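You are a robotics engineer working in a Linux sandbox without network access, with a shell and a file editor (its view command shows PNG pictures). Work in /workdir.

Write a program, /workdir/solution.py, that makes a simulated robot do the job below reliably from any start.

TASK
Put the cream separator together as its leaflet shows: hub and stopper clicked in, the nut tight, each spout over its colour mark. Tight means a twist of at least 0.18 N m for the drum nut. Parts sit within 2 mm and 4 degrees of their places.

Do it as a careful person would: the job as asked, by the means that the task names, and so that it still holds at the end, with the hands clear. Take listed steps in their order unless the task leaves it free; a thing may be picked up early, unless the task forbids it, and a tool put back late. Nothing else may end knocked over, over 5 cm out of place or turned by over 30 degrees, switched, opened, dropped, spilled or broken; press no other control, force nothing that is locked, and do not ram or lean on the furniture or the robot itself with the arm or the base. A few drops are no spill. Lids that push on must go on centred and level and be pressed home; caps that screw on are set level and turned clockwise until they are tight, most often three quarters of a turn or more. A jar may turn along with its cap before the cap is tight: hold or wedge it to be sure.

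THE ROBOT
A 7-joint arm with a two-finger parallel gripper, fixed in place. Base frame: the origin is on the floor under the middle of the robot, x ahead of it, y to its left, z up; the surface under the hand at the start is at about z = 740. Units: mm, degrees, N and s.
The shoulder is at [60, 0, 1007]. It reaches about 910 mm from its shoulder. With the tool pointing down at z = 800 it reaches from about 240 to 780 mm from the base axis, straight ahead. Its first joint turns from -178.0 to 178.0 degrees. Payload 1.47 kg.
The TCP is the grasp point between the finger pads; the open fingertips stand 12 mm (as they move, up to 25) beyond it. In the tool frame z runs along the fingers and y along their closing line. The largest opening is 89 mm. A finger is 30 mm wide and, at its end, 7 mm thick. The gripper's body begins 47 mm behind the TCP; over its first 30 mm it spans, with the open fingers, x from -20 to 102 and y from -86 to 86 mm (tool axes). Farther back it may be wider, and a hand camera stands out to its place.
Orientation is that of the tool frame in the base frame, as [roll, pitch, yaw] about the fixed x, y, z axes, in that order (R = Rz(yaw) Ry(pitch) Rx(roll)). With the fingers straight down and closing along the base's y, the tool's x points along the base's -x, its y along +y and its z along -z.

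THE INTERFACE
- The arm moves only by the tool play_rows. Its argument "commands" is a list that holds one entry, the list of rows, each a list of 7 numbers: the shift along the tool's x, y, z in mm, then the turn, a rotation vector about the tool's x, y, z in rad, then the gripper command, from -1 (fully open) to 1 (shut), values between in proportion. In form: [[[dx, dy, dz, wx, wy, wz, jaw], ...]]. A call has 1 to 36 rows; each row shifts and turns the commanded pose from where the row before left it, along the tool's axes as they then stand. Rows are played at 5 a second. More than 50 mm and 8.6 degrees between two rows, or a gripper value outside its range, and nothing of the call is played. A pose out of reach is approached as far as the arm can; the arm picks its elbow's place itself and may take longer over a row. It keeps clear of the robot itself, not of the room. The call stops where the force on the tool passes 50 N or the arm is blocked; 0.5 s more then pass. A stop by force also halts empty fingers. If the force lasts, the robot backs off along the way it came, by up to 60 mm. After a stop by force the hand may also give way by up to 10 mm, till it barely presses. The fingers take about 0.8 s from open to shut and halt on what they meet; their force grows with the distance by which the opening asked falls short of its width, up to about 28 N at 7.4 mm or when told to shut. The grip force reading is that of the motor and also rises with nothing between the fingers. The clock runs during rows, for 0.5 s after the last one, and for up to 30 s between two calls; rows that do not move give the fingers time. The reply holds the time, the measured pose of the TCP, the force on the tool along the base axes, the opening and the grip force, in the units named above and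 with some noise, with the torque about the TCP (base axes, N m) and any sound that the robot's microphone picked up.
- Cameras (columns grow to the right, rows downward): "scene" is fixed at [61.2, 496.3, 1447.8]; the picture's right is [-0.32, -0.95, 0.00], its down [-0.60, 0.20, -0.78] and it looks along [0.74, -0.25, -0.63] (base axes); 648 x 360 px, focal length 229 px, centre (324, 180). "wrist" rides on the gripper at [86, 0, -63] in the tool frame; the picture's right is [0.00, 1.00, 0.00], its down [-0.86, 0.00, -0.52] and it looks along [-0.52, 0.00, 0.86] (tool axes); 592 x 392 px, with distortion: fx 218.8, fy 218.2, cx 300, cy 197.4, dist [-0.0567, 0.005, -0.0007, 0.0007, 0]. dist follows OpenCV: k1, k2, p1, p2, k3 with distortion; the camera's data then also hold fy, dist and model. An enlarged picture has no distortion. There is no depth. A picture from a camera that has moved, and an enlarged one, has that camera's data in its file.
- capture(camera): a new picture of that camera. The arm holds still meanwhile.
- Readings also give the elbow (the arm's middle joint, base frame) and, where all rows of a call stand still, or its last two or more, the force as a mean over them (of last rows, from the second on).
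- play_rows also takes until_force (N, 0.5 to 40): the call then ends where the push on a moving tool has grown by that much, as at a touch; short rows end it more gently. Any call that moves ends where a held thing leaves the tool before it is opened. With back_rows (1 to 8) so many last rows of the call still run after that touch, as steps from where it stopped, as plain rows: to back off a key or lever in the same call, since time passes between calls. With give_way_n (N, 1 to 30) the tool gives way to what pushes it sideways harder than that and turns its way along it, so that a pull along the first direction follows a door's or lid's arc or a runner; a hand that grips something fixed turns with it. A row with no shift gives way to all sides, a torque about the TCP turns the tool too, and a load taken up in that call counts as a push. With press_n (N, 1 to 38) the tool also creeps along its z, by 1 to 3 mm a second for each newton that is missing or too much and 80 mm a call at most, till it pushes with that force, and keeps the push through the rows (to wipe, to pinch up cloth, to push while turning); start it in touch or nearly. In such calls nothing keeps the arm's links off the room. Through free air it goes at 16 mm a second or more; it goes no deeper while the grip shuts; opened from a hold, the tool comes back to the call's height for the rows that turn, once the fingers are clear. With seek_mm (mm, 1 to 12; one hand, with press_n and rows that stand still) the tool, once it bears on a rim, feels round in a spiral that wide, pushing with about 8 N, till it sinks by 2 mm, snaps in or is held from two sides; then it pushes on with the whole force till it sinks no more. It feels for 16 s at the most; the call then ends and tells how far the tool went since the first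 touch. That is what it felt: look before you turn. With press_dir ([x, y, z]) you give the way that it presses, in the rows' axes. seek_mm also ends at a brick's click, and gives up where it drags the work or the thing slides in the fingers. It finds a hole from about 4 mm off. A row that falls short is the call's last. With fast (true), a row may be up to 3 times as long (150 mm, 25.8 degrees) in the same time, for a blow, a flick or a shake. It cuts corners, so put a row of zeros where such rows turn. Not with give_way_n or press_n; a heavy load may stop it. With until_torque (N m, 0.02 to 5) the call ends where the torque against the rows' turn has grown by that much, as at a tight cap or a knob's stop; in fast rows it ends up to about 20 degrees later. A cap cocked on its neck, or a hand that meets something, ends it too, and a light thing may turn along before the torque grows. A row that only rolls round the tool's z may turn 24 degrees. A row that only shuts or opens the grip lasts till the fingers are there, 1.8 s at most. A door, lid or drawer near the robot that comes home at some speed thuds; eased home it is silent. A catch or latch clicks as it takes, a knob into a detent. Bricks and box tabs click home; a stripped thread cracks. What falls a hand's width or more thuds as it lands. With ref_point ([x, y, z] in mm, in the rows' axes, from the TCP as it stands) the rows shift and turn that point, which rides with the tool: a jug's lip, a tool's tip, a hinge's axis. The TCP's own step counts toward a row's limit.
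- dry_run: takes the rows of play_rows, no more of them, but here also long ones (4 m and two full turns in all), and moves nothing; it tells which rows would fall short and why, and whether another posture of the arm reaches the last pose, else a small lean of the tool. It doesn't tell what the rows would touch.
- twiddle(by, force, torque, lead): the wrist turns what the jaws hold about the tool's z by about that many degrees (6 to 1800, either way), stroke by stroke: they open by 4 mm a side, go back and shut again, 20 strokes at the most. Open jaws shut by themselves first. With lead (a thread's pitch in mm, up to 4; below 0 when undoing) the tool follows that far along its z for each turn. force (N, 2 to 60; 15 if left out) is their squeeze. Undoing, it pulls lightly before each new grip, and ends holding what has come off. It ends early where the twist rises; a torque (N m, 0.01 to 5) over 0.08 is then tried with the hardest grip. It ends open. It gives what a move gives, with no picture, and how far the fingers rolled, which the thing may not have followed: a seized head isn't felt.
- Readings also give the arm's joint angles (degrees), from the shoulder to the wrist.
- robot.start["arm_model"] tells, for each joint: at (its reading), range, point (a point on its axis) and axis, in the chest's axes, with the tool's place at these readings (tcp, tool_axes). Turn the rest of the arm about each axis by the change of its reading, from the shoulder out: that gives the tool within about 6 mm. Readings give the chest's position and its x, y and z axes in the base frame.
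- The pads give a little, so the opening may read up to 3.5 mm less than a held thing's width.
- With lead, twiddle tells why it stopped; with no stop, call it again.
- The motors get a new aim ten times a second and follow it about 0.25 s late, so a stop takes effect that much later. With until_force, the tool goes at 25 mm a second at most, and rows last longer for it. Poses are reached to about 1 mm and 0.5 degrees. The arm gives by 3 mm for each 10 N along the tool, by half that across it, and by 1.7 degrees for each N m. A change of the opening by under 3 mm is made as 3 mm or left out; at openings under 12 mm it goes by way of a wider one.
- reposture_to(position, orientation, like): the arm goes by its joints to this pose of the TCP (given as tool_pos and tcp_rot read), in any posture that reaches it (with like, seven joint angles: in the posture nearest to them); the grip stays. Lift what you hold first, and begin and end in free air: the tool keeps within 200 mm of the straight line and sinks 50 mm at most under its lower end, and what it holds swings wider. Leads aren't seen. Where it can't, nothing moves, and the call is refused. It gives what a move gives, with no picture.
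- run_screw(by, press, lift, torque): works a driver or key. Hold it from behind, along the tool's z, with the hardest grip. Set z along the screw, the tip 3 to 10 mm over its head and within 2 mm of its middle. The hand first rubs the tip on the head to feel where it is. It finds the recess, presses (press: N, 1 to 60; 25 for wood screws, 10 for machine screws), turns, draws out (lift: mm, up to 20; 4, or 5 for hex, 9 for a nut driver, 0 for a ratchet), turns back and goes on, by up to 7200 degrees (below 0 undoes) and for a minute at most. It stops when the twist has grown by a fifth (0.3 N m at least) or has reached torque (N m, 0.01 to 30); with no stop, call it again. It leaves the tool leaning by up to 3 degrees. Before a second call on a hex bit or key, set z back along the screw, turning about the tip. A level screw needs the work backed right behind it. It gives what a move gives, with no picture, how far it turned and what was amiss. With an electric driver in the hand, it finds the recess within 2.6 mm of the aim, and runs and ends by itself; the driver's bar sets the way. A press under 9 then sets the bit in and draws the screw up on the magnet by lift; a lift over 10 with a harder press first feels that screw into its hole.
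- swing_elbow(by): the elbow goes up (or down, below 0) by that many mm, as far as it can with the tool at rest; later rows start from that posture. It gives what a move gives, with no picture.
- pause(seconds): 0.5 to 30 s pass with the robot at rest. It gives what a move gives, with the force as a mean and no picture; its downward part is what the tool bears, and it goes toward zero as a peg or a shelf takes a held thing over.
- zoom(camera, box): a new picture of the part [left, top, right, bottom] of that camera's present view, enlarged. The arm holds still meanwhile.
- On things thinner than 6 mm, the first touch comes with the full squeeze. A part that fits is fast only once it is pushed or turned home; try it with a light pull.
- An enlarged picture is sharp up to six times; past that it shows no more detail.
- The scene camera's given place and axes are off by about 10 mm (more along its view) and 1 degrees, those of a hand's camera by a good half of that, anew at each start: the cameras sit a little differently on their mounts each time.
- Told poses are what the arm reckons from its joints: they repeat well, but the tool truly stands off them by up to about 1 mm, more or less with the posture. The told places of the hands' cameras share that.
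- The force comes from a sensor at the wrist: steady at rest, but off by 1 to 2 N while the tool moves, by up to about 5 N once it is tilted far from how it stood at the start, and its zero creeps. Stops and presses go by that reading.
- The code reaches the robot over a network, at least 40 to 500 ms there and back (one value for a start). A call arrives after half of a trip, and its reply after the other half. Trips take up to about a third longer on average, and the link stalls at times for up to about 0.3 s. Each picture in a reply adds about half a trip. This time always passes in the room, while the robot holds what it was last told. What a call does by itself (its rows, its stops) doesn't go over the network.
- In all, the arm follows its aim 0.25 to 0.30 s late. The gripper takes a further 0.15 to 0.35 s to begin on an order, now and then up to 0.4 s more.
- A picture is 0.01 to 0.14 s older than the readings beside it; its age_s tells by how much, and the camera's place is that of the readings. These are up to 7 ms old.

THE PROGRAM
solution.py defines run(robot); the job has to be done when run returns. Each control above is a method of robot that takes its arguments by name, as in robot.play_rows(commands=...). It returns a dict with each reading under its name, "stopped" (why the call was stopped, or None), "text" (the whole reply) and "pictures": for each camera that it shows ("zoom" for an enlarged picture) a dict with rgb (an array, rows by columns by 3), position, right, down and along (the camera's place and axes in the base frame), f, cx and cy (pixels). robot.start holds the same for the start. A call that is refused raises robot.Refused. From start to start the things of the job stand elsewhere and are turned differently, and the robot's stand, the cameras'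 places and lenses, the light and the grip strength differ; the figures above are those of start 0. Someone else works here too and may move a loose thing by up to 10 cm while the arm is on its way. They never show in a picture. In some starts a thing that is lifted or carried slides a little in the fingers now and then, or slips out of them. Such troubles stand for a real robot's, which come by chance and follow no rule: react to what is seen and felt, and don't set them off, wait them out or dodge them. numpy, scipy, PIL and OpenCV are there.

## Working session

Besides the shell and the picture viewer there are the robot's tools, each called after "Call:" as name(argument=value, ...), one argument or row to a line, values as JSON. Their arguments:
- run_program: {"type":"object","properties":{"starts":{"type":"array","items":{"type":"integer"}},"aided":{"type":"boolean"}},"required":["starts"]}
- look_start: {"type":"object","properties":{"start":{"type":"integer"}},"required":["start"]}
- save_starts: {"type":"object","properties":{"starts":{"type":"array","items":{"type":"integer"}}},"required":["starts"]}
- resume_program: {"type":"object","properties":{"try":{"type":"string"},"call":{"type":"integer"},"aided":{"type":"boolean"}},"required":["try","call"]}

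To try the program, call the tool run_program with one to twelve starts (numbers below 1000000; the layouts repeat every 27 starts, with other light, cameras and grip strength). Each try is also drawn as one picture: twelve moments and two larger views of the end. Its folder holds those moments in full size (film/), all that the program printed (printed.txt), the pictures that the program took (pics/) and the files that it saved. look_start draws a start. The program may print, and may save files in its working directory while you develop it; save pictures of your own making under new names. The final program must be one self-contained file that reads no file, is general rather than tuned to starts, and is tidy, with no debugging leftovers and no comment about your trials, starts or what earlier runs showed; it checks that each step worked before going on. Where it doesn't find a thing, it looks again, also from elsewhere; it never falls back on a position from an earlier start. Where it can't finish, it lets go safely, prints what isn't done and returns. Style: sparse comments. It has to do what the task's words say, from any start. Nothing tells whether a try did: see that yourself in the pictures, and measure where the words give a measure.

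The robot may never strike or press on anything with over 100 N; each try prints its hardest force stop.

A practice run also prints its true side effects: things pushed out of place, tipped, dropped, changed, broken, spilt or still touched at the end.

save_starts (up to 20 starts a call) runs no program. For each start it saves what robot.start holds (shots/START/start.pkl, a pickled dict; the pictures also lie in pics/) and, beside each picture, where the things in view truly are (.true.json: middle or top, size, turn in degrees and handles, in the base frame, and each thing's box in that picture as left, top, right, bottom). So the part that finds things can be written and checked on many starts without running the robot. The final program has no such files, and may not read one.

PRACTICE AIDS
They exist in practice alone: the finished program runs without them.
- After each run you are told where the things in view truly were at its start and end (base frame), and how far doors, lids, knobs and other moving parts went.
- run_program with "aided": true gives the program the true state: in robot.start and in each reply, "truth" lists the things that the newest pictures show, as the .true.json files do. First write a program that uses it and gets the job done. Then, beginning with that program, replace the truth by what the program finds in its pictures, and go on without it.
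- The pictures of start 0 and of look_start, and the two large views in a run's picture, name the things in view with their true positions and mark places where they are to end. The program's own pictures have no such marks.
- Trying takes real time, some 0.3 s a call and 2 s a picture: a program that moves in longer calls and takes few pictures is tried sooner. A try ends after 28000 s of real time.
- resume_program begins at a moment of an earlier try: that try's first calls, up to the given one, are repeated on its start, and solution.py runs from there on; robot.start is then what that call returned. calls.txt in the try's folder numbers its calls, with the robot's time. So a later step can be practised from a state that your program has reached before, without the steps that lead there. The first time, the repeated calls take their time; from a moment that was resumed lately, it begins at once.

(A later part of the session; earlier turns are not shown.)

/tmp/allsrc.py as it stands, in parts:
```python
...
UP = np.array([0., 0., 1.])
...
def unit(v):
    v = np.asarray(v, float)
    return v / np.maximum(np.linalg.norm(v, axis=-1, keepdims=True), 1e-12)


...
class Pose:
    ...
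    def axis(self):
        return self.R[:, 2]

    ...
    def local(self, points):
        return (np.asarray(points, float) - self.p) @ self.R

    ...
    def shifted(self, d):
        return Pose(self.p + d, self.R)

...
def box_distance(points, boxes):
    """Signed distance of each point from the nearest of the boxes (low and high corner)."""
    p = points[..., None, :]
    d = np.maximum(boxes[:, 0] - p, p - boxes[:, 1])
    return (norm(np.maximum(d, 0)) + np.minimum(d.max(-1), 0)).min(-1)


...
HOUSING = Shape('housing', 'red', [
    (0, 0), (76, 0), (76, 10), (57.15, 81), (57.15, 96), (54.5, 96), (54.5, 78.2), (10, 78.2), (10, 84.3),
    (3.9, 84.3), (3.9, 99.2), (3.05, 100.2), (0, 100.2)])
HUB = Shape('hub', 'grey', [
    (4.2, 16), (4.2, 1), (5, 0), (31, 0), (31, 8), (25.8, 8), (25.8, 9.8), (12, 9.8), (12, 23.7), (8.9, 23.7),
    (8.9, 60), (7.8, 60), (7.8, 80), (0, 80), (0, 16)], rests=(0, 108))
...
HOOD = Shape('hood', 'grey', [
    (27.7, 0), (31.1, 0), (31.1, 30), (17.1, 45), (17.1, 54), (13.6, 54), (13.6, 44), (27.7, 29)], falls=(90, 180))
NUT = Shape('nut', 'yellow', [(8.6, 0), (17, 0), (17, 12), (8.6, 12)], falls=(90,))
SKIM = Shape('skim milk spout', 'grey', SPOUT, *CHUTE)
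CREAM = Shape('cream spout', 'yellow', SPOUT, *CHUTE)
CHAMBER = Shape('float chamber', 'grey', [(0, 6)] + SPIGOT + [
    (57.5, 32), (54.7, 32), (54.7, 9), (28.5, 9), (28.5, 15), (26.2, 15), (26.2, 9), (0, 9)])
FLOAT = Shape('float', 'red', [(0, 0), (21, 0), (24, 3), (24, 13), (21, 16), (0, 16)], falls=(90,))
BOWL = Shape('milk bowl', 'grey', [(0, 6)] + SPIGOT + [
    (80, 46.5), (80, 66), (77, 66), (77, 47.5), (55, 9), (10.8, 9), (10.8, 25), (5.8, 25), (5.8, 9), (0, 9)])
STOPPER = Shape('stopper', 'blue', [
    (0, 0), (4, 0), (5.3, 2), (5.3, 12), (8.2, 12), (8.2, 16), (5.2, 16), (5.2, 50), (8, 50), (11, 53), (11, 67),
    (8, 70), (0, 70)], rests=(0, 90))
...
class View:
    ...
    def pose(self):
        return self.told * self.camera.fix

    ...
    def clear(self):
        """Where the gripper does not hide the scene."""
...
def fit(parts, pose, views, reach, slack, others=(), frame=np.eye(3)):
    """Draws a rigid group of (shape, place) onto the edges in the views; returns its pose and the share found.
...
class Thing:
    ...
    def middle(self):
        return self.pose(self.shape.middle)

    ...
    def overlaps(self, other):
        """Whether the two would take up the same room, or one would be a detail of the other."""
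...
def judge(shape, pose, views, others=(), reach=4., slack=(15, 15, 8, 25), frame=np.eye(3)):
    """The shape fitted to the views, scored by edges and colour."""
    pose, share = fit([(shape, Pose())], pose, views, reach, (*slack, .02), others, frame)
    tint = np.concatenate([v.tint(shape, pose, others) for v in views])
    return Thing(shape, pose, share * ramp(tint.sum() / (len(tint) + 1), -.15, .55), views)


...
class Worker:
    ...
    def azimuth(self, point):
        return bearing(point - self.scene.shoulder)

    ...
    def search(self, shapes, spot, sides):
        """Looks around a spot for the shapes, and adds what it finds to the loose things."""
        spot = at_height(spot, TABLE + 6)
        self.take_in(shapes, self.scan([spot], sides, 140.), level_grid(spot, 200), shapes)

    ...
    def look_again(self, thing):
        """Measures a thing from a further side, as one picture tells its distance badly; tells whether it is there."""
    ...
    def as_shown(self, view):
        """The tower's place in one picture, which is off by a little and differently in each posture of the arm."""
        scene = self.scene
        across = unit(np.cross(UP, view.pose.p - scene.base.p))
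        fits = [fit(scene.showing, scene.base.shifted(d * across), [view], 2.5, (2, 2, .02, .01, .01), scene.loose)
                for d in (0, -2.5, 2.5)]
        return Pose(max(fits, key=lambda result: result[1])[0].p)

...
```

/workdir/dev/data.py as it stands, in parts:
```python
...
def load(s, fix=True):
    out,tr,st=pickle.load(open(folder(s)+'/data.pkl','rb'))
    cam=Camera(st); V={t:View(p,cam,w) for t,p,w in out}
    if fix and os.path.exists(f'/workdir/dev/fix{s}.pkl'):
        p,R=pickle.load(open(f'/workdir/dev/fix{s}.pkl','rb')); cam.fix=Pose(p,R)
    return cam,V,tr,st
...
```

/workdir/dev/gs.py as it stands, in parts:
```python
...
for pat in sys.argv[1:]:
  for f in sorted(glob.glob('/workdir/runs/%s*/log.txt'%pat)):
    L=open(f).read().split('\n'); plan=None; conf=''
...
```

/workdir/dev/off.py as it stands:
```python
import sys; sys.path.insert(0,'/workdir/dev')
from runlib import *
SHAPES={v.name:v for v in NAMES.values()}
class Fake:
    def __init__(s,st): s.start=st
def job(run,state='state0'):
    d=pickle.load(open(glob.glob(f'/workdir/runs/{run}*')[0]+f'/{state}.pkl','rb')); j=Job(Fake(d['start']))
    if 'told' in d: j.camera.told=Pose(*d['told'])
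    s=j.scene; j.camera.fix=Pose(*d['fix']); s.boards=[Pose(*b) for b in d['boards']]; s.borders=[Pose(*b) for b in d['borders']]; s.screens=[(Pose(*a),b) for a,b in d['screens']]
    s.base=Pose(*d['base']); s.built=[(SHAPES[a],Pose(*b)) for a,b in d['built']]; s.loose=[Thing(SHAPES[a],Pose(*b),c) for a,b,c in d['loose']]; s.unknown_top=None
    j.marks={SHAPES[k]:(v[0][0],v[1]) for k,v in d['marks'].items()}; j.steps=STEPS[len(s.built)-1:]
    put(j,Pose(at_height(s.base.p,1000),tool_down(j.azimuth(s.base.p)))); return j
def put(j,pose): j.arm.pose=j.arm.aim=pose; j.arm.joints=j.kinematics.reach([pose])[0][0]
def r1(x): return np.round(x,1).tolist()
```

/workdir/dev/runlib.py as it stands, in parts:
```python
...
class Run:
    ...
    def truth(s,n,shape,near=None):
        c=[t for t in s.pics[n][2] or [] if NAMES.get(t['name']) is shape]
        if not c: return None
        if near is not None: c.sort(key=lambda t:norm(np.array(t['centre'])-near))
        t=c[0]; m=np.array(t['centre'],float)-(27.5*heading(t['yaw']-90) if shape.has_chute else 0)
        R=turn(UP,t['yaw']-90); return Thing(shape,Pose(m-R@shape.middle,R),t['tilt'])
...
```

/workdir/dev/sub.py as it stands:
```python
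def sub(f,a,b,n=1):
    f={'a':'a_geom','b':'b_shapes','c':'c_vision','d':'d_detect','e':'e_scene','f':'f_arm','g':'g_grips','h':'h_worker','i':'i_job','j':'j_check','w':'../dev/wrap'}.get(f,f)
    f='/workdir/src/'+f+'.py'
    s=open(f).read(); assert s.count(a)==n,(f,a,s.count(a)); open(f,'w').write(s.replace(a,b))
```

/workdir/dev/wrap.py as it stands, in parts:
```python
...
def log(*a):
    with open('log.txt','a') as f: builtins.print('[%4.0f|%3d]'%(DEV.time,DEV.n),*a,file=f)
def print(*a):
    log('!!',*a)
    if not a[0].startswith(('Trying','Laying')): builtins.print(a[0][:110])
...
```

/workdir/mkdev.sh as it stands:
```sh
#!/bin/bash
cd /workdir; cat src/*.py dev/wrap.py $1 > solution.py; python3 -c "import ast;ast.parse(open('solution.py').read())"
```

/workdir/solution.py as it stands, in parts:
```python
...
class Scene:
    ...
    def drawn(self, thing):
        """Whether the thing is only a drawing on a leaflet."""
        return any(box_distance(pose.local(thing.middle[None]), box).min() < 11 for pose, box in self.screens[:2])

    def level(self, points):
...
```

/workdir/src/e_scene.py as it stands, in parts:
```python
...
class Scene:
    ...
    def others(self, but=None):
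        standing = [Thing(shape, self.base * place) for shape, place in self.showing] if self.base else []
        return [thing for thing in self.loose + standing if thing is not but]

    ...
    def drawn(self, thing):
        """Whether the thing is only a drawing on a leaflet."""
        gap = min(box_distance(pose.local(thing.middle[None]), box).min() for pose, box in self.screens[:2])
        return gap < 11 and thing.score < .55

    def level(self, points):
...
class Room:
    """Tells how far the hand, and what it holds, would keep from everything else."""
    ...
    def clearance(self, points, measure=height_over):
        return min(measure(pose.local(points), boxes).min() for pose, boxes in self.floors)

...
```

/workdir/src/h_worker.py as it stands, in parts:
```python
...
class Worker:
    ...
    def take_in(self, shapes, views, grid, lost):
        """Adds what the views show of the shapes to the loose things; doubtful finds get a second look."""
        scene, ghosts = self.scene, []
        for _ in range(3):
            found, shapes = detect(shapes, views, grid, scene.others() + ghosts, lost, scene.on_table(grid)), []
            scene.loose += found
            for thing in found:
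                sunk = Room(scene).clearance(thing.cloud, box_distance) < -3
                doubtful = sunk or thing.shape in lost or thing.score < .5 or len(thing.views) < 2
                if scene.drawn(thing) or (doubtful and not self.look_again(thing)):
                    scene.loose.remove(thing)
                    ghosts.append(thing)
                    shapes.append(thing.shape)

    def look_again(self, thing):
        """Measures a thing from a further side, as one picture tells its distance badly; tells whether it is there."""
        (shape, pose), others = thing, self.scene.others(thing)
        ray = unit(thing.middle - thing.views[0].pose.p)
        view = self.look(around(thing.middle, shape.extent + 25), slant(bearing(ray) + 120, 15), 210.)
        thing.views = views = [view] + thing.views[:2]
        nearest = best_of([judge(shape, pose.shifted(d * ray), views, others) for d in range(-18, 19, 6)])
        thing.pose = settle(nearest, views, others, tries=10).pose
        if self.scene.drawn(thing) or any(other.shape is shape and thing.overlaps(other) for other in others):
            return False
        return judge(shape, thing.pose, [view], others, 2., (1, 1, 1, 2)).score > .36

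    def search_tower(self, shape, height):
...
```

```bash
cd /workdir; cat > /tmp/e.py <<'EOF'
from sub import sub
sub('e','''        gap = min(box_distance(pose.local(thing.middle[None]), box).min() for pose, box in self.screens[:2])
        return gap < 11 and thing.score < .55
''','''        return any(box_distance(pose.local(thing.middle[None]), box).min() < 11 for pose, box in self.screens[:2])
''')
sub('e','"""Whether the thing is only a drawing on a leaflet."""','"""Whether the thing lies where it may be only a drawing on a leaflet."""')
sub('h','''                sunk = Room(scene).clearance(thing.cloud, box_distance) < -3
                doubtful = sunk or thing.shape in lost or thing.score < .5 or len(thing.views) < 2
                if scene.drawn(thing) or (doubtful and not self.look_again(thing)):
''','''                sunk, drawn = Room(scene).clearance(thing.cloud, box_distance) < -3, scene.drawn(thing)
                doubtful = sunk or drawn or thing.shape in lost or thing.score < .5 or len(thing.views) < 2
                if (drawn and thing.score < .55) or (doubtful and not self.look_again(thing)):
''')
sub('h','''        if self.scene.drawn(thing) or any(other.shape is shape and thing.overlaps(other) for other in others):
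            return False
        return judge(shape, thing.pose, [view], others, 2., (1, 1, 1, 2)).score > .36
''','''        if any(other.shape is shape and thing.overlaps(other) for other in others):
            return False
        least = .55 if self.scene.drawn(thing) else .36
        return judge(shape, thing.pose, [view], others, 2., (1, 1, 1, 2)).score > least
''')
EOF
./py /tmp/e.py
cat > dev/gtest.py <<'EOF'
from off import *
import os,re,sys
H={'hood':(HOOD,96),'skim mi':(SKIM,90),'cream s':(CREAM,126),'float c':(CHAMBER,162),'float':(FLOAT,171),'milk bo':(BOWL,188),'stopper':(STOPPER,198.5)}
out=[]
for d in sorted(glob.glob('runs/07[01]_start*')+glob.glob('runs/068_start*'))[int(sys.argv[1])::2]:
    name=os.path.basename(d)
    if not os.path.exists(d+'/state0.pkl'): continue
    j=job(name); r=Run(name); s=j.scene; s.loose=[]; ns=sorted(r.pics); base=None; nut=False
    for line in open(d+'/log.txt'):
        if 'MOUNTED nut' in line: nut=True
        m=re.search(r'tower True [\d.]+ \[(.*?)\]',line)
        if m: base=np.array(eval(m.group(1)))
        if ' gauge ' not in line: continue
        n=int(re.search(r'\|\s*(\d+)\]',line).group(1))
        if n not in r.pics or not nut: continue
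        parts=re.findall(r'(hood|skim mi|cream s|float c|float|milk bo|stopper) ([+-][\d.]+)([+-][\d.]+)',line)
        if len(parts)<4 and len(parts)>1: continue
        s.base=Pose(base); s.built=[(HOUSING,Pose())]
        if parts[0][0]=='hood': s.built+=[(HUB,Pose(UP*84)),(NUT,Pose(UP*150))]
        ok=True
        for k,x,y in parts:
            sh,h=H[k]; t=r.truth(n,sh)
            if t is None: ok=False; break
            s.built.append((sh,Pose((float(x),float(y),h),t.pose.R)))
        hous=r.truth(n,HOUSING)
        if not ok or hous is None: continue
        for nn in (ns[ns.index(n)-1],n):
            v=r[nn]; across=unit(np.cross(UP,v.pose.p-base)); things=s.others(); shift=j.as_shown(v).p-base
            things=[Thing(t.shape,t.pose.shifted(shift)) for t in things]
            row=dict(run=name,n=n,across=across,az=j.azimuth(base),parts={})
            for sl in (.01,.3,1.):
                p,sc=fit([(HOUSING,Pose())],things[0].pose,[v],2.5,(2,2,.02,sl,.01),things[1:]); row[sl]=(p.p@across,p.axis@across,sc,p((0,0,50))@across)
            for t in things[1:]:
                f=judge(t.shape,t.pose,[v],[o for o in things if o is not t],2.5,(2,2,.02,.01)); tr=r.truth(n,t.shape)
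                if f.score>.17 and tr: row['parts'][t.shape.name]=(f.pose.p@across,t.middle[2]-base[2],(tr.pose.p-hous.pose.p)@across)
            out.append(row); r.cache.clear()
pickle.dump(out,open(f'/tmp/g{sys.argv[1]}.pkl','wb'))
EOF
(./py dev/gtest.py 0 & ./py dev/gtest.py 1; wait)
cat > /tmp/t.py <<'EOF'
import pickle,numpy as np
R=pickle.load(open('/tmp/g0.pkl','rb'))+pickle.load(open('/tmp/g1.pkl','rb')); print(len(R))
for k in ('hub','nut','hood','skim milk spout','cream spout','float chamber','float','milk bowl','stopper'):
    rows=[r for r in R if k in r['parts']]
    if not rows: continue
    o=[]
    for sl in (.01,.3,1.):
        e=np.array([r['parts'][k][0]-r[sl][0]-r[sl][1]*r['parts'][k][1]-r['parts'][k][2] for r in rows]); o.append('%+.2f rms %.2f'%(e.mean(),np.sqrt((e**2).mean())))
    print(k,len(rows),o)
for run in sorted({r['run'] for r in R}):
    rows=[r for r in R if r['run']==run]; A=np.array([[1,*r['across'][:2]] for r in rows]); y=np.degrees([r[1.][1] for r in rows]); x=np.linalg.lstsq(A,y,rcond=None)[0]
    print(run,len(rows),x.round(2),'res %.2f'%np.std(y-A@x))
EOF
python3 /tmp/t.py
```

```text
180
hub 46 ['-0.02 rms 0.42', '-0.02 rms 0.45', '-0.05 rms 0.55']
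nut 46 ['-0.02 rms 0.41', '-0.03 rms 0.45', '-0.07 rms 0.61']
hood 46 ['-0.05 rms 0.42', '-0.06 rms 0.43', '-0.09 rms 0.50']
skim milk spout 134 ['-0.14 rms 0.47', '-0.11 rms 0.49', '-0.08 rms 0.58']
cream spout 134 ['+0.18 rms 0.66', '+0.21 rms 0.68', '+0.26 rms 0.78']
float chamber 134 ['+0.00 rms 0.55', '+0.04 rms 0.59', '+0.11 rms 0.76']
float 64 ['-0.00 rms 0.54', '+0.00 rms 0.57', '+0.01 rms 0.69']
milk bowl 70 ['-0.06 rms 0.63', '+0.01 rms 0.65', '+0.19 rms 0.89']
068_start28 8 [-0.09  0.11 -0.19] res 0.09
068_start29 10 [-0.03 -0.09 -0.08] res 0.12
068_start36 12 [-0.02  0.02 -0.11] res 0.25
068_start39 10 [-0.04 -0.29 -0.15] res 0.11
068_start41 14 [ 0.01 -0.05 -0.06] res 0.09
070_start46 8 [ 0.07 -0.1  -0.02] res 0.03
070_start47 6 [-0.05 -0.16 -0.09] res 0.07
070_start48 6 [ 0.01 -0.12 -0.05] res 0.14
070_start51 12 [-0.04 -0.13  0.08] res 0.04
070_start52 8 [-0.01 -0.12 -0.05] res 0.10
070_start53 12 [-0.05 -0.12 -0.11] res 0.04
070_start57 8 [ 0.02  0.22 -0.18] res 0.16
070_start58 8 [ 0.04 -0.16 -0.11] res 0.13
071_start59 2 [ 0.04 -0.13 -0.3 ] res 0.00
071_start60 16 [-0.01 -0.31 -0.2 ] res 0.20
071_start61 8 [-0.05 -0.08 -0.04] res 0.22
071_start62 10 [-0.03 -0.06 -0.09] res 0.15
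071_start64 4 [ 0.03 -0.28  0.01] res 0.05
071_start67 10 [ 0.16 -0.16 -0.08] res 0.07
071_start70 8 [ 0.05  0.12 -0.16] res 0.16
```

```bash
cd /workdir; N=30 W=150 dev/sm 071_start60 071_start61 071_start62 071_start67 071_start70 | grep -v "tower False"; dev/lg 071_start60 | grep MOUNTED | awk '{printf "%s ", $NF}'; grep MOUNTED runs/071_start60/log.txt | cut -c1-6 | tr '\n' ' '
```

```text
## 071_start60 mounted 16
[174] pinched [1.8,2.2,0.0]
[831] !! Done: the nut bears 0.34 N m; farthest off the axis is the hood,by 1.1 mm.
[833] end,real 2749 s
## 071_start61 mounted 16
[165] pinched [2.0,-3.3,0.0]
[363] inspect False 0.56 [-0.5,0.9,-3.5] err [0.2,2.2,-13.6] tilt 22.7/37 views 2
[367] search_tower nut [([0.5,-4.4,165.4],'0.79','err [0.2,-1.1,-0.2] tilt 38.2/37'),([-1.2,-3.6,159.2],'0.49','err [-1.5,-0.3,-6.4] tilt 44.8/37')]
[367] !! Trying again: the nut does not sit right.
[638] lowered False [[-0.1,-0.4,8.1],[-1.7,0.0,11.5],[1.0,-0.4,9.8],[1.5,1.8,12.3],[-0.3,-1.4,9.6]] F [-0.2,-2.0,-0.4] w 22.0
[888] !! Done: the nut bears 0.33 N m; farthest off the axis is the skim milk spout,by 1.3 mm.
[890] end,real 2564 s
## 071_start62 mounted 16
[437] twist 0.16 False
[629] plan stopper None
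[643] laid [591.3,86.0,833.7] tool tilt 0
[715] !! Done: the nut bears 0.35 N m; farthest off the axis is the float chamber,by 1.3 mm.
[717] end,real 2254 s
## 071_start67 mounted 16
[324] . play_rows 324 stopped in row 5: the held thing left the tool; the commanded pose is [] [301.3,371.3,875.2] F [0.2,-0.3,0.0] w 0.0 
[326] !! Trying again: the nut slipped out of the fingers.
[333] search ['nut'] [('nut',[264.8,350.3,751.8],'0.58','err [0.8,1.3,-0.2] tilt 25.5/25')]
[618] plan stopper None
[627] plan stopper None
[632] laid [609.2,85.6,830.9] tool tilt 34
[726] !! Done: the nut bears 0.34 N m; farthest off the axis is the stopper,by 0.9 mm.
[728] end,real 2331 s
## 071_start70 mounted 16
[164] pinched [1.7,-3.0,0.0]
[266] confirm FAILED 0.08 err [-45.2,-69.5,0.0] tilt 0.0/0
[266] !! Trying again: the cone disc is not where it was.
[273] search ['cone disc'] [('cone disc',[419.6,493.6,749.0],'0.48','err [0.6,0.6,0.0] tilt 0.0/0')]
[651] !! Done: the nut bears 0.33 N m; farthest off the axis is the skim milk spout,by 0.9 mm.
[653] end,real 1961 s
146 177 205 229 252 276 299 324 360 424 505 531 556 591 672 741 [ 379| [ 459| [ 537| [ 595| [ 652| [ 712| [ 775| [ 835| [ 937| [1222| [1484| [1558| [1623| [1714| [1927| [2079| 
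```

```bash
cd /workdir; cat > /tmp/tw.py <<'EOF'
RESUME='/workdir/runs/071_start64/state492.pkl'
EOF
./mkdev.sh /tmp/tw.py; python3 -m py_compile solution.py; cat src/f_arm.py src/g_grips.py
```

```text
# ---------------------------------------------------------------- the arm

FULLY_OPEN = 88.8


class Kinematics:
    """The arm's joints, for telling beforehand which poses it reaches."""

    def __init__(self, start):
        model = start['arm_model']
        self.rest, self.limits = np.radians(model['at']), np.radians(model['range'])
        self.points, self.axes = np.array(model['point']) + start['chest position'], unit(model['axis'])
        self.tool = reported_pose(start)
        self.cross = np.cross(np.eye(3)[None], self.axes[:, None])
        self.shoulder = self.points[0]

    def forward(self, q):
        R, t = np.tile(np.eye(3), (len(q), 1, 1)), np.zeros((len(q), 3))
        points, axes = [], []
        for point, axis, K, a in zip(self.points, self.axes, self.cross, (q - self.rest).T[..., None, None]):
            points.append(R @ point + t)
            axes.append(R @ axis)
            R = R @ (np.eye(3) + np.sin(a) * K + (1 - np.cos(a)) * (K @ K))
            t = points[-1] - R @ point
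        return R @ self.tool.p + t, R @ self.tool.R, np.stack(points, 1), np.stack(axes, 1)

    def solve(self, p, R, q=None):
        """Joint angles for the poses, elbow up, and how ill each suits the arm (inf: out of reach)."""
        p, R = np.reshape(p, (-1, 3)), np.reshape(R, (-1, 3, 3))
        fresh = q is None
        if fresh:
            q = np.tile(np.radians([0., 10, 0, 100, 0, 80, 0]), (len(p), 1))
            q[:, 0] = np.radians(bearing(p - 240 * R[:, :, 2] - self.shoulder))
            q[:, 6] = q[:, 0] - np.arctan2(R[:, 1, 0] + R[:, 0, 1], R[:, 0, 0] - R[:, 1, 1])
        q, free = np.array(q, float).reshape(-1, 7), [0, 1, 3, 4, 5, 6]
        for _ in range(24):
            now, axes_now, points, axes = self.forward(q)
            error = np.c_[p - now, 250 * rotvec(R @ axes_now.transpose(0, 2, 1))]
            J = np.concatenate([np.cross(axes, now[:, None] - points), 250 * axes], 2)[:, free]
            step = np.linalg.solve(J @ J.transpose(0, 2, 1) + 100 * np.eye(6), J @ error[..., None])[..., 0]
            q[:, free] += step * np.minimum(1, .4 / (np.abs(step).max(1, keepdims=True) + 1e-9))
            q[:, :6] = np.clip(q[:, :6], *self.limits[:6].T)
        if fresh:
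            q[:, 6] = np.radians(wrap(np.degrees(q[:, 6])))
        a = np.degrees(q)
        strain = sum(np.maximum(x, 0) ** 2 for x in (
            (np.abs(a[:, 6]) - 135) / 22, (a[:, 3] - 128) / 14, (35 - a[:, 3]) / 15, (np.abs(a[:, 4]) - 70) / 30,
            (22 - a[:, 5]) / 12, (a[:, 5] - 125) / 20, (190 - norm((points[:, 4] - self.shoulder)[:, :2])) / 50))
        return q, np.where((norm(error) < 1) & (np.abs(a[:, 6]) < 168), strain, np.inf)

    def reach(self, poses):
        return self.solve([pose.p for pose in poses], [pose.R for pose in poses])

    def links(self, q):
        return self.forward(q[None])[2][0]


class Arm:
    def __init__(self, robot):
        self.robot = robot
        self.kinematics = Kinematics(robot.start)
        self.jaw, self.offset, self.clicks, self.popped = -1., Pose(), 0, False
        self.note(robot.start)

    def note(self, reply):
        pose, self.opening = reported_pose(reply), reply['grip_width']
        self.aim = self.pose = Pose(pose.p + self.offset.p, self.offset.R @ pose.R)
        self.joints = np.radians(reply['joint angles'])
        self.force = np.array(reply.get('mean force', reply['wrist_force']), float)
        self.twist = reply['wrist_torque'][2]
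        self.stopped = reply['stopped']
        heard = ' '.join(line for line in reply['text'].splitlines() if line.startswith('heard'))
        clicked = 'snap' in heard or 'click' in heard
        self.clicks, self.popped = self.clicks + clicked, 'pop' in heard or (self.popped and not clicked)

    def rows(self, poses, step, degrees=8.):
        rows, here = [], self.aim
        for pose in poses:
            twist = rotvec(here.R.T @ pose.R)
            count = int(max(norm(pose.p - here.p) / step, np.degrees(norm(twist)) / degrees)) + 1
            for i in range(count):
                shift = (pose.p - here.p) @ here.R @ spin(twist * i / count) / count
                rows.append([*shift, *twist / count, self.jaw])
            here = pose
        return rows

    def play(self, rows, **options):
        """Plays the rows; tells whether they ran to their end."""
        for i in range(0, len(rows), 36):
            part, aim = np.array(rows[i:i + 36], float), self.aim
            self.note(self.robot.play_rows(commands=[part.tolist()], **options))
            if self.stopped:
                break
            for row in part:
                aim = aim * Pose(row[:3], spin(row[3:6]))
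            # Rows go on from the commanded pose, which the measured one only scatters about.
            off, twist = self.pose.p - aim.p, rotvec(self.pose.R @ aim.R.T)
            if norm(off) < 2.2 and np.degrees(norm(twist)) < 1:
                share = .3 * (np.abs(part[:, :3]).sum() > 2)
                self.aim = Pose(aim.p + share * off, spin(share * twist) @ aim.R)
        return not self.stopped

    def move(self, *poses, step=20.):
        return self.play(self.rows(poses, step))

    def shift(self, d):
        return self.move(self.aim.shifted(d), step=10.)

    def trim(self, pose):
        """The joints scatter a little at each move: steps on until they happen to stand very near the pose."""
        for _ in range(12):
            off = pose.p - self.pose.p
            if norm(off[:2]) < .35 and abs(off[2]) < .8:
                break
            self.play([[*(.5 * off @ self.pose.R), 0, 0, 0, self.jaw]])

    def ease_off(self, direction, slowly, then):
        """Moves along a direction, one stretch slowly and then a further one."""
        first, second = (self.aim.shifted(direction * d) for d in (slowly, then))
        self.play(self.rows([first], slowly / 4) + self.rows([second], 10.))

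    def feel(self, *poses, force=3., step=2.):
        """Moves slowly until the tool meets something; tells whether it did."""
        return not self.play(self.rows(poses, step, 2.), until_force=force)

    def rest(self, rows=1, **options):
        self.play([[0, 0, 0, 0, 0, 0, self.jaw]] * rows, **options)

    def grip(self, opening):
        self.jaw = float(np.clip(1 - 2 * opening / FULLY_OPEN, -1, 1))
        for _ in range(3):
            self.rest()
            if not self.stopped:
                break

    def jump(self, pose, joints):
        angles = Rotation.from_matrix(pose.R).as_euler('xyz', degrees=True)
        try:
            self.note(self.robot.reposture_to(
                position=pose.p.tolist(), orientation=angles.tolist(), like=np.degrees(joints).tolist()))
        except self.robot.Refused:
            return False
        return not self.stopped


# ---------------------------------------------------------------- ways to take a part

class Grip(NamedTuple):
    radius: float     # of the point between the pads
    height: float     # of that point over the part's base
    reaches: tuple    # how far the finger ends may go beyond that point
    width: float
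    slack: float      # how much wider the fingers come in
    lean: float       # the most that the hand may lean about the closing line
    cost: float = 0.

    @property
    def opening(self):
        return self.width + self.slack

    @property
    def parting(self):
        """The opening at which the part is let go."""
        return 0. if self.slack < 0 else 14. if self.shallow and self.radius else self.width + 8

    def fits(self, opening):
        """Whether fingers that stand so far apart can be holding the part by this grip."""
        return abs(opening - self.width + .5) < (3.5 if self.width > 6 else 2.6)

    @property
    def shallow(self):
        """So low a rim that the fingers have to go right down to the surface."""
        return self.reaches[-1] <= 3


RIM = Grip(0, 2, (6, 4, 2), 50, 8, 12)
RAISED_RIM = Grip(0, 1.4, (10, 8), 50, 10, 0, 2)
BORE = Grip(0, 0, (3.3,), 14, -14, 32)
# These two close along the axis of a part that lies on its side.
ENDS = Grip(0, 35, (6, 4.5), 70.5, 10, 10, 12)
FLANGE = Grip(25, 4.9, (9, 6), 9.8, 14, 0, 20)
GRIPS = {
    HUB: [Grip(0, 52, (14, 9, 6), 18, 16, 80), Grip(0, 68, (9,), 16, 16, 80, 1), Grip(0, 42, (9, 6), 18, 16, 80, 4),
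          FLANGE],
    GASKET: [Grip(26.7, 3, (3,), 8.8, 7.2, 0)],
    DISC: [RIM, RAISED_RIM, Grip(0, 2, (4, 2), 50, 8, 40, 8)],
    NECKED: [RIM, RAISED_RIM, Grip(0, 22, (3.5,), 24.6, 10, 20, 2)],
    HOOD: [Grip(0, 22, (15, 10), 62, 12, 40), Grip(0, 51, (5.5,), 35, 10, 20, 2)],
    NUT: [Grip(0, 9, (7, 5), 34, 10, 36)],
    SKIM: [Grip(55.2, 36, (20, 16, 12), 4.6, 16, 30)],
    CREAM: [Grip(55.2, 36, (20, 14), 4.6, 16, 30)],
    CHAMBER: [Grip(55.2, 26, (14,), 4.6, 16, 48)],
    FLOAT: [Grip(0, 12, (5,), 48, 10, 36)],
    BOWL: [Grip(0, 21, (9,), 21.6, 14, 16), Grip(77.8, 60, (11,), 4.5, 16, 36, 3)],
    STOPPER: [Grip(0, 60, (9, 6.5, 4.5), 22, 12, 72), Grip(0, 32, (6, 4), 10.4, 14, 0, 5), ENDS],
}


# An overturned part may first be set down at these tilts; a disc is rolled upright from there.
HALFWAY = {DISC: (30, 55, 68, 76), NECKED: (30, 55, 66, 76), HOOD: (90,), NUT: (90,), FLOAT: (90,)}


class Grasp(NamedTuple):
    grip: Grip
    tool: Pose        # in the part's frame
    reach: float
    cost: float


def grasps(thing):
    """All the ways to take the thing as it lies."""
    up = thing.pose.R[2]
    upright, lying = up[2] > .6, abs(up[2]) <= .6
    if not lying:
        up = UP * np.sign(up[2])
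    found = []
    for grip in GRIPS[thing.shape]:
        turns, flips, axial = range(0, 360 if grip.radius else 180, 15), (0, 180), grip in (ENDS, FLANGE)
        if axial:
            turns, flips = bearing(up) + np.arange(216, 325, 6), (90, 270)
            leans = range(90 - grip.lean, 91 + grip.lean, 10) if lying else ()
        elif upright:
            leans = [lean for lean in range(-80, 81, 4) if abs(lean) <= grip.lean
                     and (abs(lean) < 10 or lean % 8 == 0 or abs(lean) > grip.lean - 4)]
        elif lying:
            turns = [bearing(up) + 90 + roll for roll in (0, -12, 12, -24, 24, -36, 36)]
            leans = [side * lean for lean in range(30, 151, 6) for side in (-1, 1)]
        else:
            leans = [side * lean for lean in range(112, 141, 4) for side in (-1, 1)]
        for yaw, lean, flip, reach in product(turns, leans, flips, grip.reaches if upright or not grip.shallow else ()):
            R = tool_down(yaw - 90, lean) @ turn(UP, flip)
            slope = np.arctan2(-R[:, 0] @ up, -R[:, 2] @ up)
            if abs(slope) > np.radians(62 if lying else 69):
                continue
            overturn = (thing.shape in HALFWAY and not upright) * abs((-lean if flip else lean) - 12)
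            if overturn > 130:
                continue
            sine, cosine = max(abs(np.sin(slope)), 1e-6), np.cos(slope)
            side = np.clip(15 - reach * (1 - .6 * cosine) / sine, 0, 10)
            if grip.shallow:
                side = np.clip(15 - (reach - 1.7) / sine, 0, 13.5)
            depth = (reach - (15 - side) * sine) / cosine
            pad = np.array([np.sign(slope) * side, 0, finger_tip(grip.width) - depth])
            cost = grip.cost + (np.degrees(slope) / (.45 * grip.lean + 6 if upright else 40)) ** 2
            cost += overturn / 10 + 1.5 * grip.reaches.index(reach) + (abs(R[:, 1] @ up) / .3) ** 2
            cost += (reach < 3) * np.clip(1.5 * abs(lean) - 6, 0, 9)
            point = heading(yaw + 90 * axial) * grip.radius + UP * grip.height
            found.append(Grasp(grip, Pose(point - R @ pad, R), reach, cost))
    return found


def cheapest(costs, extra):
    """The index with the least sum of cost and extra(index), working out few extras; None if all are infinite."""
    best, least = None, np.inf
    for i in np.argsort(costs):
        if costs[i] >= least:
            break
        total = costs[i] + extra(i)
        if total < least:
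            best, least = i, total
    return best, least


def crowding(gap, least, ample):
    return np.inf if gap < least else 8 * max(1 - (gap - least) / (ample - least), 0) ** 2
```

```bash
cd /workdir; grep -E "^(426|492|113) " runs/071_start59/calls.txt runs/071_start64/calls.txt runs/071_start69/calls.txt | cut -c1-80; cat > /tmp/tw.py <<'EOF'
import re
def _t(run,n): return float([l for l in open(f'/workdir/runs/{run}/calls.txt') if l.startswith(f'{n} ')][0].split()[1])
RESUME={_t('071_start64',492):'/workdir/runs/071_start64/state492.pkl',_t('071_start59',426):'/workdir/runs/071_start59/state426.pkl',_t('071_start69',113):'/workdir/runs/071_start69/state0.pkl'}
def tweak(j): j.steps=j.steps[:1]; j.aim_spouts=lambda:None
EOF
./mkdev.sh /tmp/tw.py; python3 -m py_compile solution.py
```

```text
runs/071_start59/calls.txt:113 300.1 s play_rows
runs/071_start59/calls.txt:426 1122.4 s play_rows
runs/071_start64/calls.txt:113 269.1 s play_rows
runs/071_start64/calls.txt:426 1111.6 s zoom
runs/071_start64/calls.txt:492 1245.8 s zoom
runs/071_start69/calls.txt:113 309.5 s zoom
```

Call:
resume_program(
  try="071_start64",
  call=492,
  aided=true,
)

```text
start 64: the program ran to its end; ended at 1468 s after 101 calls; force stops 0; side effects: none; picture: runs/072_start64/film.png
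truly, at the start (base frame, mm): separator housing middle [490.0, 15.0, 790.0], turned -90.0 degrees; rubber gasket middle [425.0, 274.0, 760.0], turned -96.0 degrees; cone disc middle [515.0, 483.0, 757.0], turned -14.0 degrees; cone disc middle [483.0, 264.0, 759.0], turned 27.0 degrees; cone disc middle [580.0, 252.0, 759.0], turned 170.0 degrees; cone disc middle [516.0, 178.0, 767.0], turned -96.0 degrees; cone disc middle [401.0, 478.0, 756.0], turned -75.0 degrees; long necked disc middle [434.0, 360.0, 770.0], turned -96.0 degrees; drum hood middle [669.0, 258.0, 777.0], turned 104.0 degrees; skim milk spout middle [402.0, -219.0, 771.0], turned 54.0 degrees; cream spout middle [391.0, -382.0, 771.0], turned -4.0 degrees; float chamber middle [659.0, 441.0, 766.0], turned 85.0 degrees; hollow float middle [670.0, -381.0, 754.0], turned 86.0 degrees; milk bowl middle [552.0, -245.0, 783.0], turned -84.0 degrees; drum hub middle [626.0, 171.0, 790.0], turned -96.0 degrees; drum nut middle [398.0, 161.0, 756.0], turned -117.0 degrees
truly, at the end (base frame, mm): separator housing middle [490.0, 15.0, 790.0], turned -90.0 degrees; skim milk spout middle [471.0, 35.0, 851.0], turned -135.0 degrees; cream spout middle [471.0, -4.0, 887.0], turned -46.0 degrees; float chamber middle [491.0, 15.0, 918.0], turned 23.0 degrees; milk bowl middle [490.0, 15.0, 961.0], turned 156.0 degrees; milk stopper middle [610.0, -422.0, 760.0], turned 97.0 degrees; separator leaflet middle [864.0, 226.0, 873.0], turned -93.0 degrees; drum board middle [539.0, 306.0, 758.0], turned -96.0 degrees
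Done: the nut bears 0.00 N m; farthest off the axis is the milk bowl, by 0.7 mm.
```

Call:
resume_program(
  try="071_start59",
  call=426,
  aided=true,
)

```text
start 59: the program ran to its end; ended at 1232 s after 35 calls; force stops 0; side effects: none; picture: runs/073_start59/film.png
truly, at the start (base frame, mm): separator housing middle [295.0, 392.0, 790.0], turned -41.0 degrees; rubber gasket middle [73.0, 493.0, 760.0], turned -42.0 degrees; cone disc middle [10.0, 682.0, 767.0], turned -41.0 degrees; cone disc middle [32.0, 595.0, 759.0], turned -158.0 degrees; cone disc middle [125.0, 519.0, 763.0], turned 141.0 degrees; cone disc middle [203.0, 511.0, 767.0], turned -41.0 degrees; cone disc middle [235.0, 596.0, 759.0], turned -107.0 degrees; long necked disc middle [24.0, 461.0, 760.0], turned -167.0 degrees; drum hood middle [200.0, 728.0, 777.0], turned 59.0 degrees; skim milk spout middle [399.0, 190.0, 771.0], turned 90.0 degrees; cream spout middle [528.0, 1.0, 771.0], turned 30.0 degrees; float chamber middle [93.0, 807.0, 763.0], turned -12.0 degrees; hollow float middle [599.0, 193.0, 758.0], turned 167.0 degrees; milk bowl middle [581.0, 356.0, 781.0], turned 45.0 degrees; drum hub middle [314.0, 629.0, 765.0], turned -128.0 degrees; drum nut middle [107.0, 437.0, 756.0], turned -121.0 degrees
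truly, at the end (base frame, mm): separator housing middle [295.0, 392.0, 790.0], turned -41.0 degrees; drum hood middle [295.0, 391.0, 863.0], turned -1.0 degrees; skim milk spout middle [267.0, 390.0, 851.0], turned -86.0 degrees; cream spout middle [528.0, 1.0, 771.0], turned 30.0 degrees; float chamber middle [93.0, 807.0, 763.0], turned -12.0 degrees; milk bowl middle [581.0, 356.0, 781.0], turned 45.0 degrees; drum hub middle [295.0, 391.0, 864.0], turned -17.0 degrees; drum nut middle [295.0, 391.0, 896.0], turned -165.0 degrees; spout board middle [509.0, 180.0, 752.0], turned -48.0 degrees
Done: the nut bears 0.00 N m; farthest off the axis is the hood, by 0.4 mm.
```

Call:
resume_program(
  try="071_start69",
  call=113,
  aided=true,
)

```text
start 69: the program ran to its end; ended at 624 s after 133 calls; force stops 0; side effects: none; picture: runs/074_start69/film.png
truly, at the start (base frame, mm): separator housing middle [407.0, 357.0, 790.0], turned -45.0 degrees; rubber gasket middle [169.0, 449.0, 760.0], turned -41.0 degrees; cone disc middle [106.0, 637.0, 767.0], turned -41.0 degrees; cone disc middle [140.0, 556.0, 759.0], turned 15.0 degrees; cone disc middle [375.0, 645.0, 755.0], turned 141.0 degrees; cone disc middle [278.0, 420.0, 759.0], turned 158.0 degrees; cone disc middle [34.0, 607.0, 759.0], turned -142.0 degrees; long necked disc middle [101.0, 469.0, 762.0], turned 100.0 degrees; drum hood middle [233.0, 511.0, 777.0], turned 112.0 degrees; skim milk spout middle [520.0, 171.0, 771.0], turned 88.0 degrees; cream spout middle [601.0, 29.0, 771.0], turned 30.0 degrees; float chamber middle [220.0, 690.0, 766.0], turned 120.0 degrees; hollow float middle [763.0, 132.0, 758.0], turned 152.0 degrees; milk bowl middle [707.0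, 274.0, 783.0], turned -57.0 degrees; drum hub middle [433.0, 547.0, 759.0], turned -85.0 degrees; drum nut middle [202.0, 378.0, 756.0], turned 33.0 degrees
truly, at the end (base frame, mm): separator housing middle [407.0, 357.0, 790.0], turned -45.0 degrees; rubber gasket middle [169.0, 449.0, 760.0], turned -41.0 degrees; cone disc middle [106.0, 637.0, 767.0], turned -41.0 degrees; cone disc middle [140.0, 556.0, 759.0], turned 15.0 degrees; cone disc middle [375.0, 645.0, 755.0], turned 141.0 degrees; cone disc middle [278.0, 420.0, 759.0], turned 158.0 degrees; cone disc middle [34.0, 607.0, 759.0], turned -142.0 degrees; long necked disc middle [101.0, 469.0, 762.0], turned 100.0 degrees; drum hood middle [233.0, 511.0, 777.0], turned 112.0 degrees; skim milk spout middle [488.0, 168.0, 771.0], turned 94.0 degrees; cream spout middle [601.0, 29.0, 771.0], turned 30.0 degrees; float chamber middle [220.0, 690.0, 766.0], turned 120.0 degrees; hollow float middle [763.0, 132.0, 758.0], turned 152.0 degrees; milk bowl middle [711.0, 270.0, 783.0], turned -39.0 degrees; drum hub middle [407.0, 357.0, 864.0], turned 14.0 degrees; drum nut middle [202.0, 378.0, 756.0], turned 33.0 degrees
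Done: the nut bears 0.00 N m; farthest off the axis is the hub, by 0.0 mm.
```

```bash
cd /workdir; dev/lg 072_start64 | cut -c1-170 | head -50; dev/lg 073_start59 | cut -c1-170 | head -14;  dev/lg 074_start69 | grep -v "^\[[0-9]*\] [a-z ]* \[" | cut -c1-190 | head -50;  dev/lg 074_start69 | grep -E "skim|bowl" | cut -c1-150
```

```text
[0] plan milk bowl cost 1.4 w 21.6 lean 4 tool tilt 4 [553.5,-244.9,787.9]
[3] confirm milk bowl moved 2.5 0.72 err [0.3,0.7,-0.7] tilt 0.4/0
[3] plan milk bowl cost 0.6 w 21.6 lean 0 tool tilt 0 [554.3,-243.3,786.3]
[5] confirm milk bowl moved 0.2 0.74 err [0.3,0.5,-0.7] tilt 0.3/0
[9] gripped w 22.1 reach 9 short -0.0
[12] held 0.51 shift [-0.1,0.0,0.1] turn 0.2 err [0.6,0.6,-0.5] tilt 0.2/0
[12] tower False 0.00 [490.8,15.3,739.0] err [0.8,0.3,-0.9] tilt 0.0/0
[14] tower True 0.66 [490.7,15.0,739.0] err [0.7,0.0,-0.9] tilt 0.0/0
[16] held 0.50 shift [3.5,-0.0,-0.0] turn 1.2 err [-0.6,4.0,-0.4] tilt 1.0/0
[16] tower False 0.00 [490.7,15.0,739.0] err [0.7,0.0,-0.9] tilt 0.0/0
[18] held 0.55 shift [-0.1,-0.0,0.0] turn 0.4 err [0.2,3.9,-0.2] tilt 0.4/1
[18] tower False 0.00 [490.7,15.0,739.0] err [0.7,0.0,-0.9] tilt 0.0/0
[20] held 0.53 shift [-0.1,0.0,0.4] turn 0.7 err [0.1,3.5,-1.2] tilt 0.8/1
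[20] tower False 0.00 [490.7,15.0,739.0] err [0.7,0.0,-0.9] tilt 0.0/0
[31] lowered True [[-0.0,0.2,3.8],[-0.0,0.7,2.9],[0.5,-0.4,2.7],[1.6,-0.2,2.4]] F [-0.2,-0.5,0.9] w 22.1
[34] tower False 0.00 [490.7,15.0,739.0] err [0.7,0.0,-0.9] tilt 0.0/0
[37] tower False 0.00 [490.7,15.0,739.0] err [0.7,0.0,-0.9] tilt 0.0/0
[39] tower False 0.00 [490.7,15.0,739.0] err [0.7,0.0,-0.9] tilt 0.0/0
[39] inspect False 0.71 [1.3,-4.7,3.2] err [0.8,0.1,-0.8] tilt 4.8/5 views 2
[39] !! Trying again: the milk bowl does not sit right.
[39] plan milk bowl cost 0.7 w 21.6 lean 0 tool tilt 5 [491.7,13.4,967.1]
[42] confirm milk bowl moved 0.1 0.68 err [0.8,0.1,-0.8] tilt 5.0/5
[46] gripped w 21.6 reach 9 short -0.4
[49] held 0.49 shift [0.0,0.0,0.1] turn 0.4 err [0.2,-0.1,-0.2] tilt 0.7/1
[49] tower False 0.00 [490.7,15.0,739.0] err [0.7,0.0,-0.9] tilt 0.0/0
[51] tower True 0.49 [491.4,14.6,739.0] err [1.4,-0.4,-0.9] tilt 0.0/0
[53] held 0.46 shift [0.1,0.0,0.1] turn 0.2 err [0.7,0.7,-0.8] tilt 0.2/0
[53] tower True 0.71 [491.7,14.6,739.0] err [1.7,-0.4,-0.9] tilt 0.0/0
[55] held 0.47 shift [-0.0,0.0,-0.1] turn 0.0 err [0.6,0.5,-0.7] tilt 0.2/0
[55] tower False 0.00 [491.7,14.6,739.0] err [1.7,-0.4,-0.9] tilt 0.0/0
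[57] held 0.50 shift [-0.1,0.0,-0.0] turn 0.3 err [0.6,0.6,-0.7] tilt 0.1/0
[57] tower False 0.00 [491.7,14.6,739.0] err [1.7,-0.4,-0.9] tilt 0.0/0
[59] lowered True [[-0.1,0.2,0.4]] F [0.3,0.0,0.8] w 21.6
[62] tower True 0.32 [491.7,14.5,739.0] err [1.7,-0.5,-0.9] tilt 0.0/0
[62] inspect True 0.64 [0.2,-0.2,-0.0] err [0.9,0.4,-1.0] tilt 0.0/0 views 1
[67] tower True 0.51 [491.0,14.9,739.0] err [1.0,-0.1,-0.9] tilt 0.0/0
[67] gauge [(-46,40),(43,39)] err [0.8,0.2,-0.9] t skim mi +0.3+0.6 cream s +0.6+0.5 float c +1.4-0.6 milk bo +1.1-0.6
[82] nudge -28 [0.0,0.0,188.0]
[87] tower True 0.52 [490.4,14.8,739.0] err [0.4,-0.2,-0.9] tilt 0.0/0
[87] gauge [(-46,39),(43,39)] err [0.8,0.2,-0.9] t skim mi +0.1+0.3 cream s +0.5+0.1 float c +1.2-0.9 milk bo +0.2-0.6
[94] nudge -35 [-0.6,0.4,188.0]
[99] tower True 0.43 [490.5,14.8,739.0] err [0.5,-0.2,-0.9] tilt 0.0/0
[99] gauge [(-46,39),(43,39)] err [1.1,0.1,-0.9] t skim mi +0.2+0.4 cream s +0.4+0.2 float c +0.5-0.3 milk bo -0.6+0.3
[99] == MOUNTED milk bowl 188 call 99
[99] !! Done: the nut bears 0.00 N m; farthest off the axis is the milk bowl,by 0.7 mm.
[101] end,real 1637 s
[7] tower True 0.50 [295.7,392.1,739.4] err [0.7,0.1,-0.5] tilt 0.0/0
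[7] gauge [(-132,39),(-223,39)] err [0.7,-0.0,-0.5] hood +0.4+0.0
[7] mark 183.7 rel -45.3
[7] plan skim milk spout cost 6.0 w 4.6 lean 16 tool tilt 16 [402.8,145.0,801.7]
[11] confirm skim milk spout moved 0.2 0.80 err [0.4,0.8,-0.0] tilt 0.0/0 yaw 1.0
[15] gripped w 4.8 reach 12 short -1.0
[16] mark 183.7 rel -45.3
[19] held 0.66 shift [-0.7,0.3,0.3] turn 0.5 err [0.9,0.7,-0.4] tilt 0.5/0 yaw -0.7
[19] tower True 0.40 [295.7,392.0,739.4] err [0.7,0.0,-0.5] tilt 0.0/0
[21] held 0.68 shift [0.0,0.2,-0.2] turn 0.1 err [0.9,0.5,-0.3] tilt 0.2/0 yaw -1.3
[21] tower True 0.34 [295.5,391.9,739.4] err [0.5,-0.1,-0.5] tilt 0.0/0
[23] held 0.67 shift [-0.0,0.0,-0.1] turn 0.1 err [0.4,1.5,-0.4] tilt 0.2/0 yaw -0.4
[23] tower True 0.41 [295.7,392.1,739.4] err [0.7,0.1,-0.5] tilt 0.0/0
[25] lowered True [[-0.3,0.8,0.5]] F [-0.1,0.0,1.1] w 4.8
[37] tower True 0.23 [406.5,356.4,739.7] err [-0.5,-0.6,-0.2] tilt 0.0/0
[39] again True hub [644.3,484.1,759.6] 0.66 ->0.72 err [0.3,-0.9,-0.4] tilt 107.8/108
[39] survey; boards [([209.0,559.3],-41.5),([628.8,155.2],-50.3)] screens [[38.8,248.0],[-31.4,276.2],[312.2,20.8]]
[39] plan hub None
[39] plan hub cost 27.1 w 9.8 lean 90 tool tilt 40 [642.8,454.8,808.5]
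[43] confirm hub moved 0.6 0.72 err [0.7,-0.5,-0.3] tilt 107.9/108
[47] gripped w 10.0 reach 9 short 0.1
[49] held 0.81 shift [0.9,-0.4,-0.5] turn 0.6 err [0.4,-1.5,0.1] tilt 107.5/107
[49] plan hub cost 5.1 w 18 lean 96 tool tilt 12 [529.1,204.3,779.6]
[55] plan hub cost 4.3 w 18 lean 96 tool tilt 12 [529.1,204.3,779.6]
[59] confirm hub moved 2.7 0.53 err [0.1,-0.6,0.0] tilt 107.3/108
[59] plan hub cost 2.7 w 18 lean 90 tool tilt 17 [527.2,204.1,779.8]
[62] confirm hub moved 0.2 0.50 err [0.2,-0.5,-0.1] tilt 107.5/108
[64] !! Trying again: the fingers did not get round the hub.
[71] again True hub [534.3,218.2,769.1] 0.65 ->0.78 err [0.3,-0.8,0.1] tilt 107.7/108
[71] plan hub cost 4.7 w 16 lean 78 tool tilt 30 [521.4,190.1,780.6]
[74] confirm hub moved 0.1 0.63 err [0.4,-0.9,0.1] tilt 107.8/108
[76] !! Trying again: the fingers did not get round the hub.
[83] again True hub [535.4,219.1,769.5] 0.66 ->0.78 err [-0.6,-0.9,0.5] tilt 107.7/108
[83] plan hub cost 6.7 w 18 lean 90 tool tilt 21 [537.0,212.6,787.9]
[87] confirm hub moved 0.4 0.65 err [-0.4,-0.9,0.2] tilt 107.8/108
[91] gripped w 18.1 reach 9 short 0.6
[94] held 0.67 shift [-0.0,-0.0,-0.9] turn 1.4 err [-0.2,-0.6,-0.5] tilt 1.1/0
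[94] tower True 0.56 [406.0,356.2,739.7] err [-1.0,-0.8,-0.2] tilt 0.0/0
[96] held 0.68 shift [0.1,-0.1,-0.1] turn 0.2 err [-0.7,-0.5,0.0] tilt 0.0/1
[96] tower False 0.00 [406.0,356.2,739.7] err [-1.0,-0.8,-0.2] tilt 0.0/0
[98] lowered True [[0.4,0.4,2.0]] F [0.3,-0.1,0.7] w 18.1
[101] tower True 0.66 [406.2,356.4,739.7] err [-0.8,-0.6,-0.2] tilt 0.0/0
[101] inspect True 0.65 [-0.4,-0.2,1.8] err [0.1,-1.0,0.5] tilt 0.4/0 views 1
[107] touch 164.0 +1.1
[129] . play_rows 129 ['heard: snap'] [407.0,357.9,928.9] F [-7.3,-6.2,28.3] w 0.0 
[131] == MOUNTED hub 84 call 131
[131] !! Done: the nut bears 0.00 N m; farthest off the axis is the hub,by 0.0 mm.
[133] end,real 515 s
```

```bash
cd /workdir; cat src/*.py > solution.py; python3 -m py_compile solution.py; python3 /tmp/unused.py; awk 'length>120{print FILENAME":"FNR": "length}' src/*.py; grep -n "#" solution.py | grep -v "# ------" | cut -c1-150; cat src/a_geom.py | head -40; python3 -m pyflakes solution.py 2>&1 | head
```

```text
unused def run
288:# These sit with some play, so their places are measured.
1079:            # Rows go on from the commanded pose, which the measured one only scatters about.
1132:    radius: float     # of the point between the pads
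1133:    height: float     # of that point over the part's base
1134:    reaches: tuple    # how far the finger ends may go beyond that point
1136:    slack: float      # how much wider the fingers come in
1137:    lean: float       # the most that the hand may lean about the closing line
1162:# These two close along the axis of a part that lies on its side.
1182:# An overturned part may first be set down at these tilts; a disc is rolled upright from there.
1188:    tool: Pose        # in the part's frame
1620:# How far above its seat a part may be let go, and the push with which it is set down.
1627:EARLY_TOUCH = .8  # the fingers feel a top this much higher than the camera sees it
"""Assembles the cream separator, finding every part with the wrist camera."""
from collections import Counter
from functools import cached_property
from itertools import product
from typing import NamedTuple

import cv2
import numpy as np
from scipy.optimize import least_squares
from scipy.spatial import cKDTree
from scipy.spatial.transform import Rotation

UP = np.array([0., 0., 1.])
X_AXIS, Y_AXIS = np.eye(3)[:2]
TABLE, MAT = 740., 750.


# ---------------------------------------------------------------- geometry

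def unit(v):
    v = np.asarray(v, float)
    return v / np.maximum(np.linalg.norm(v, axis=-1, keepdims=True), 1e-12)


def norm(v):
    return np.linalg.norm(v, axis=-1)


def spin(rotvec):
    return Rotation.from_rotvec(rotvec).as_matrix()


def turn(axis, degrees):
    return spin(unit(axis) * np.radians(degrees))


def rotvec(R):
    return Rotation.from_matrix(R).as_rotvec()


python3.13: No module named pyflakes
```

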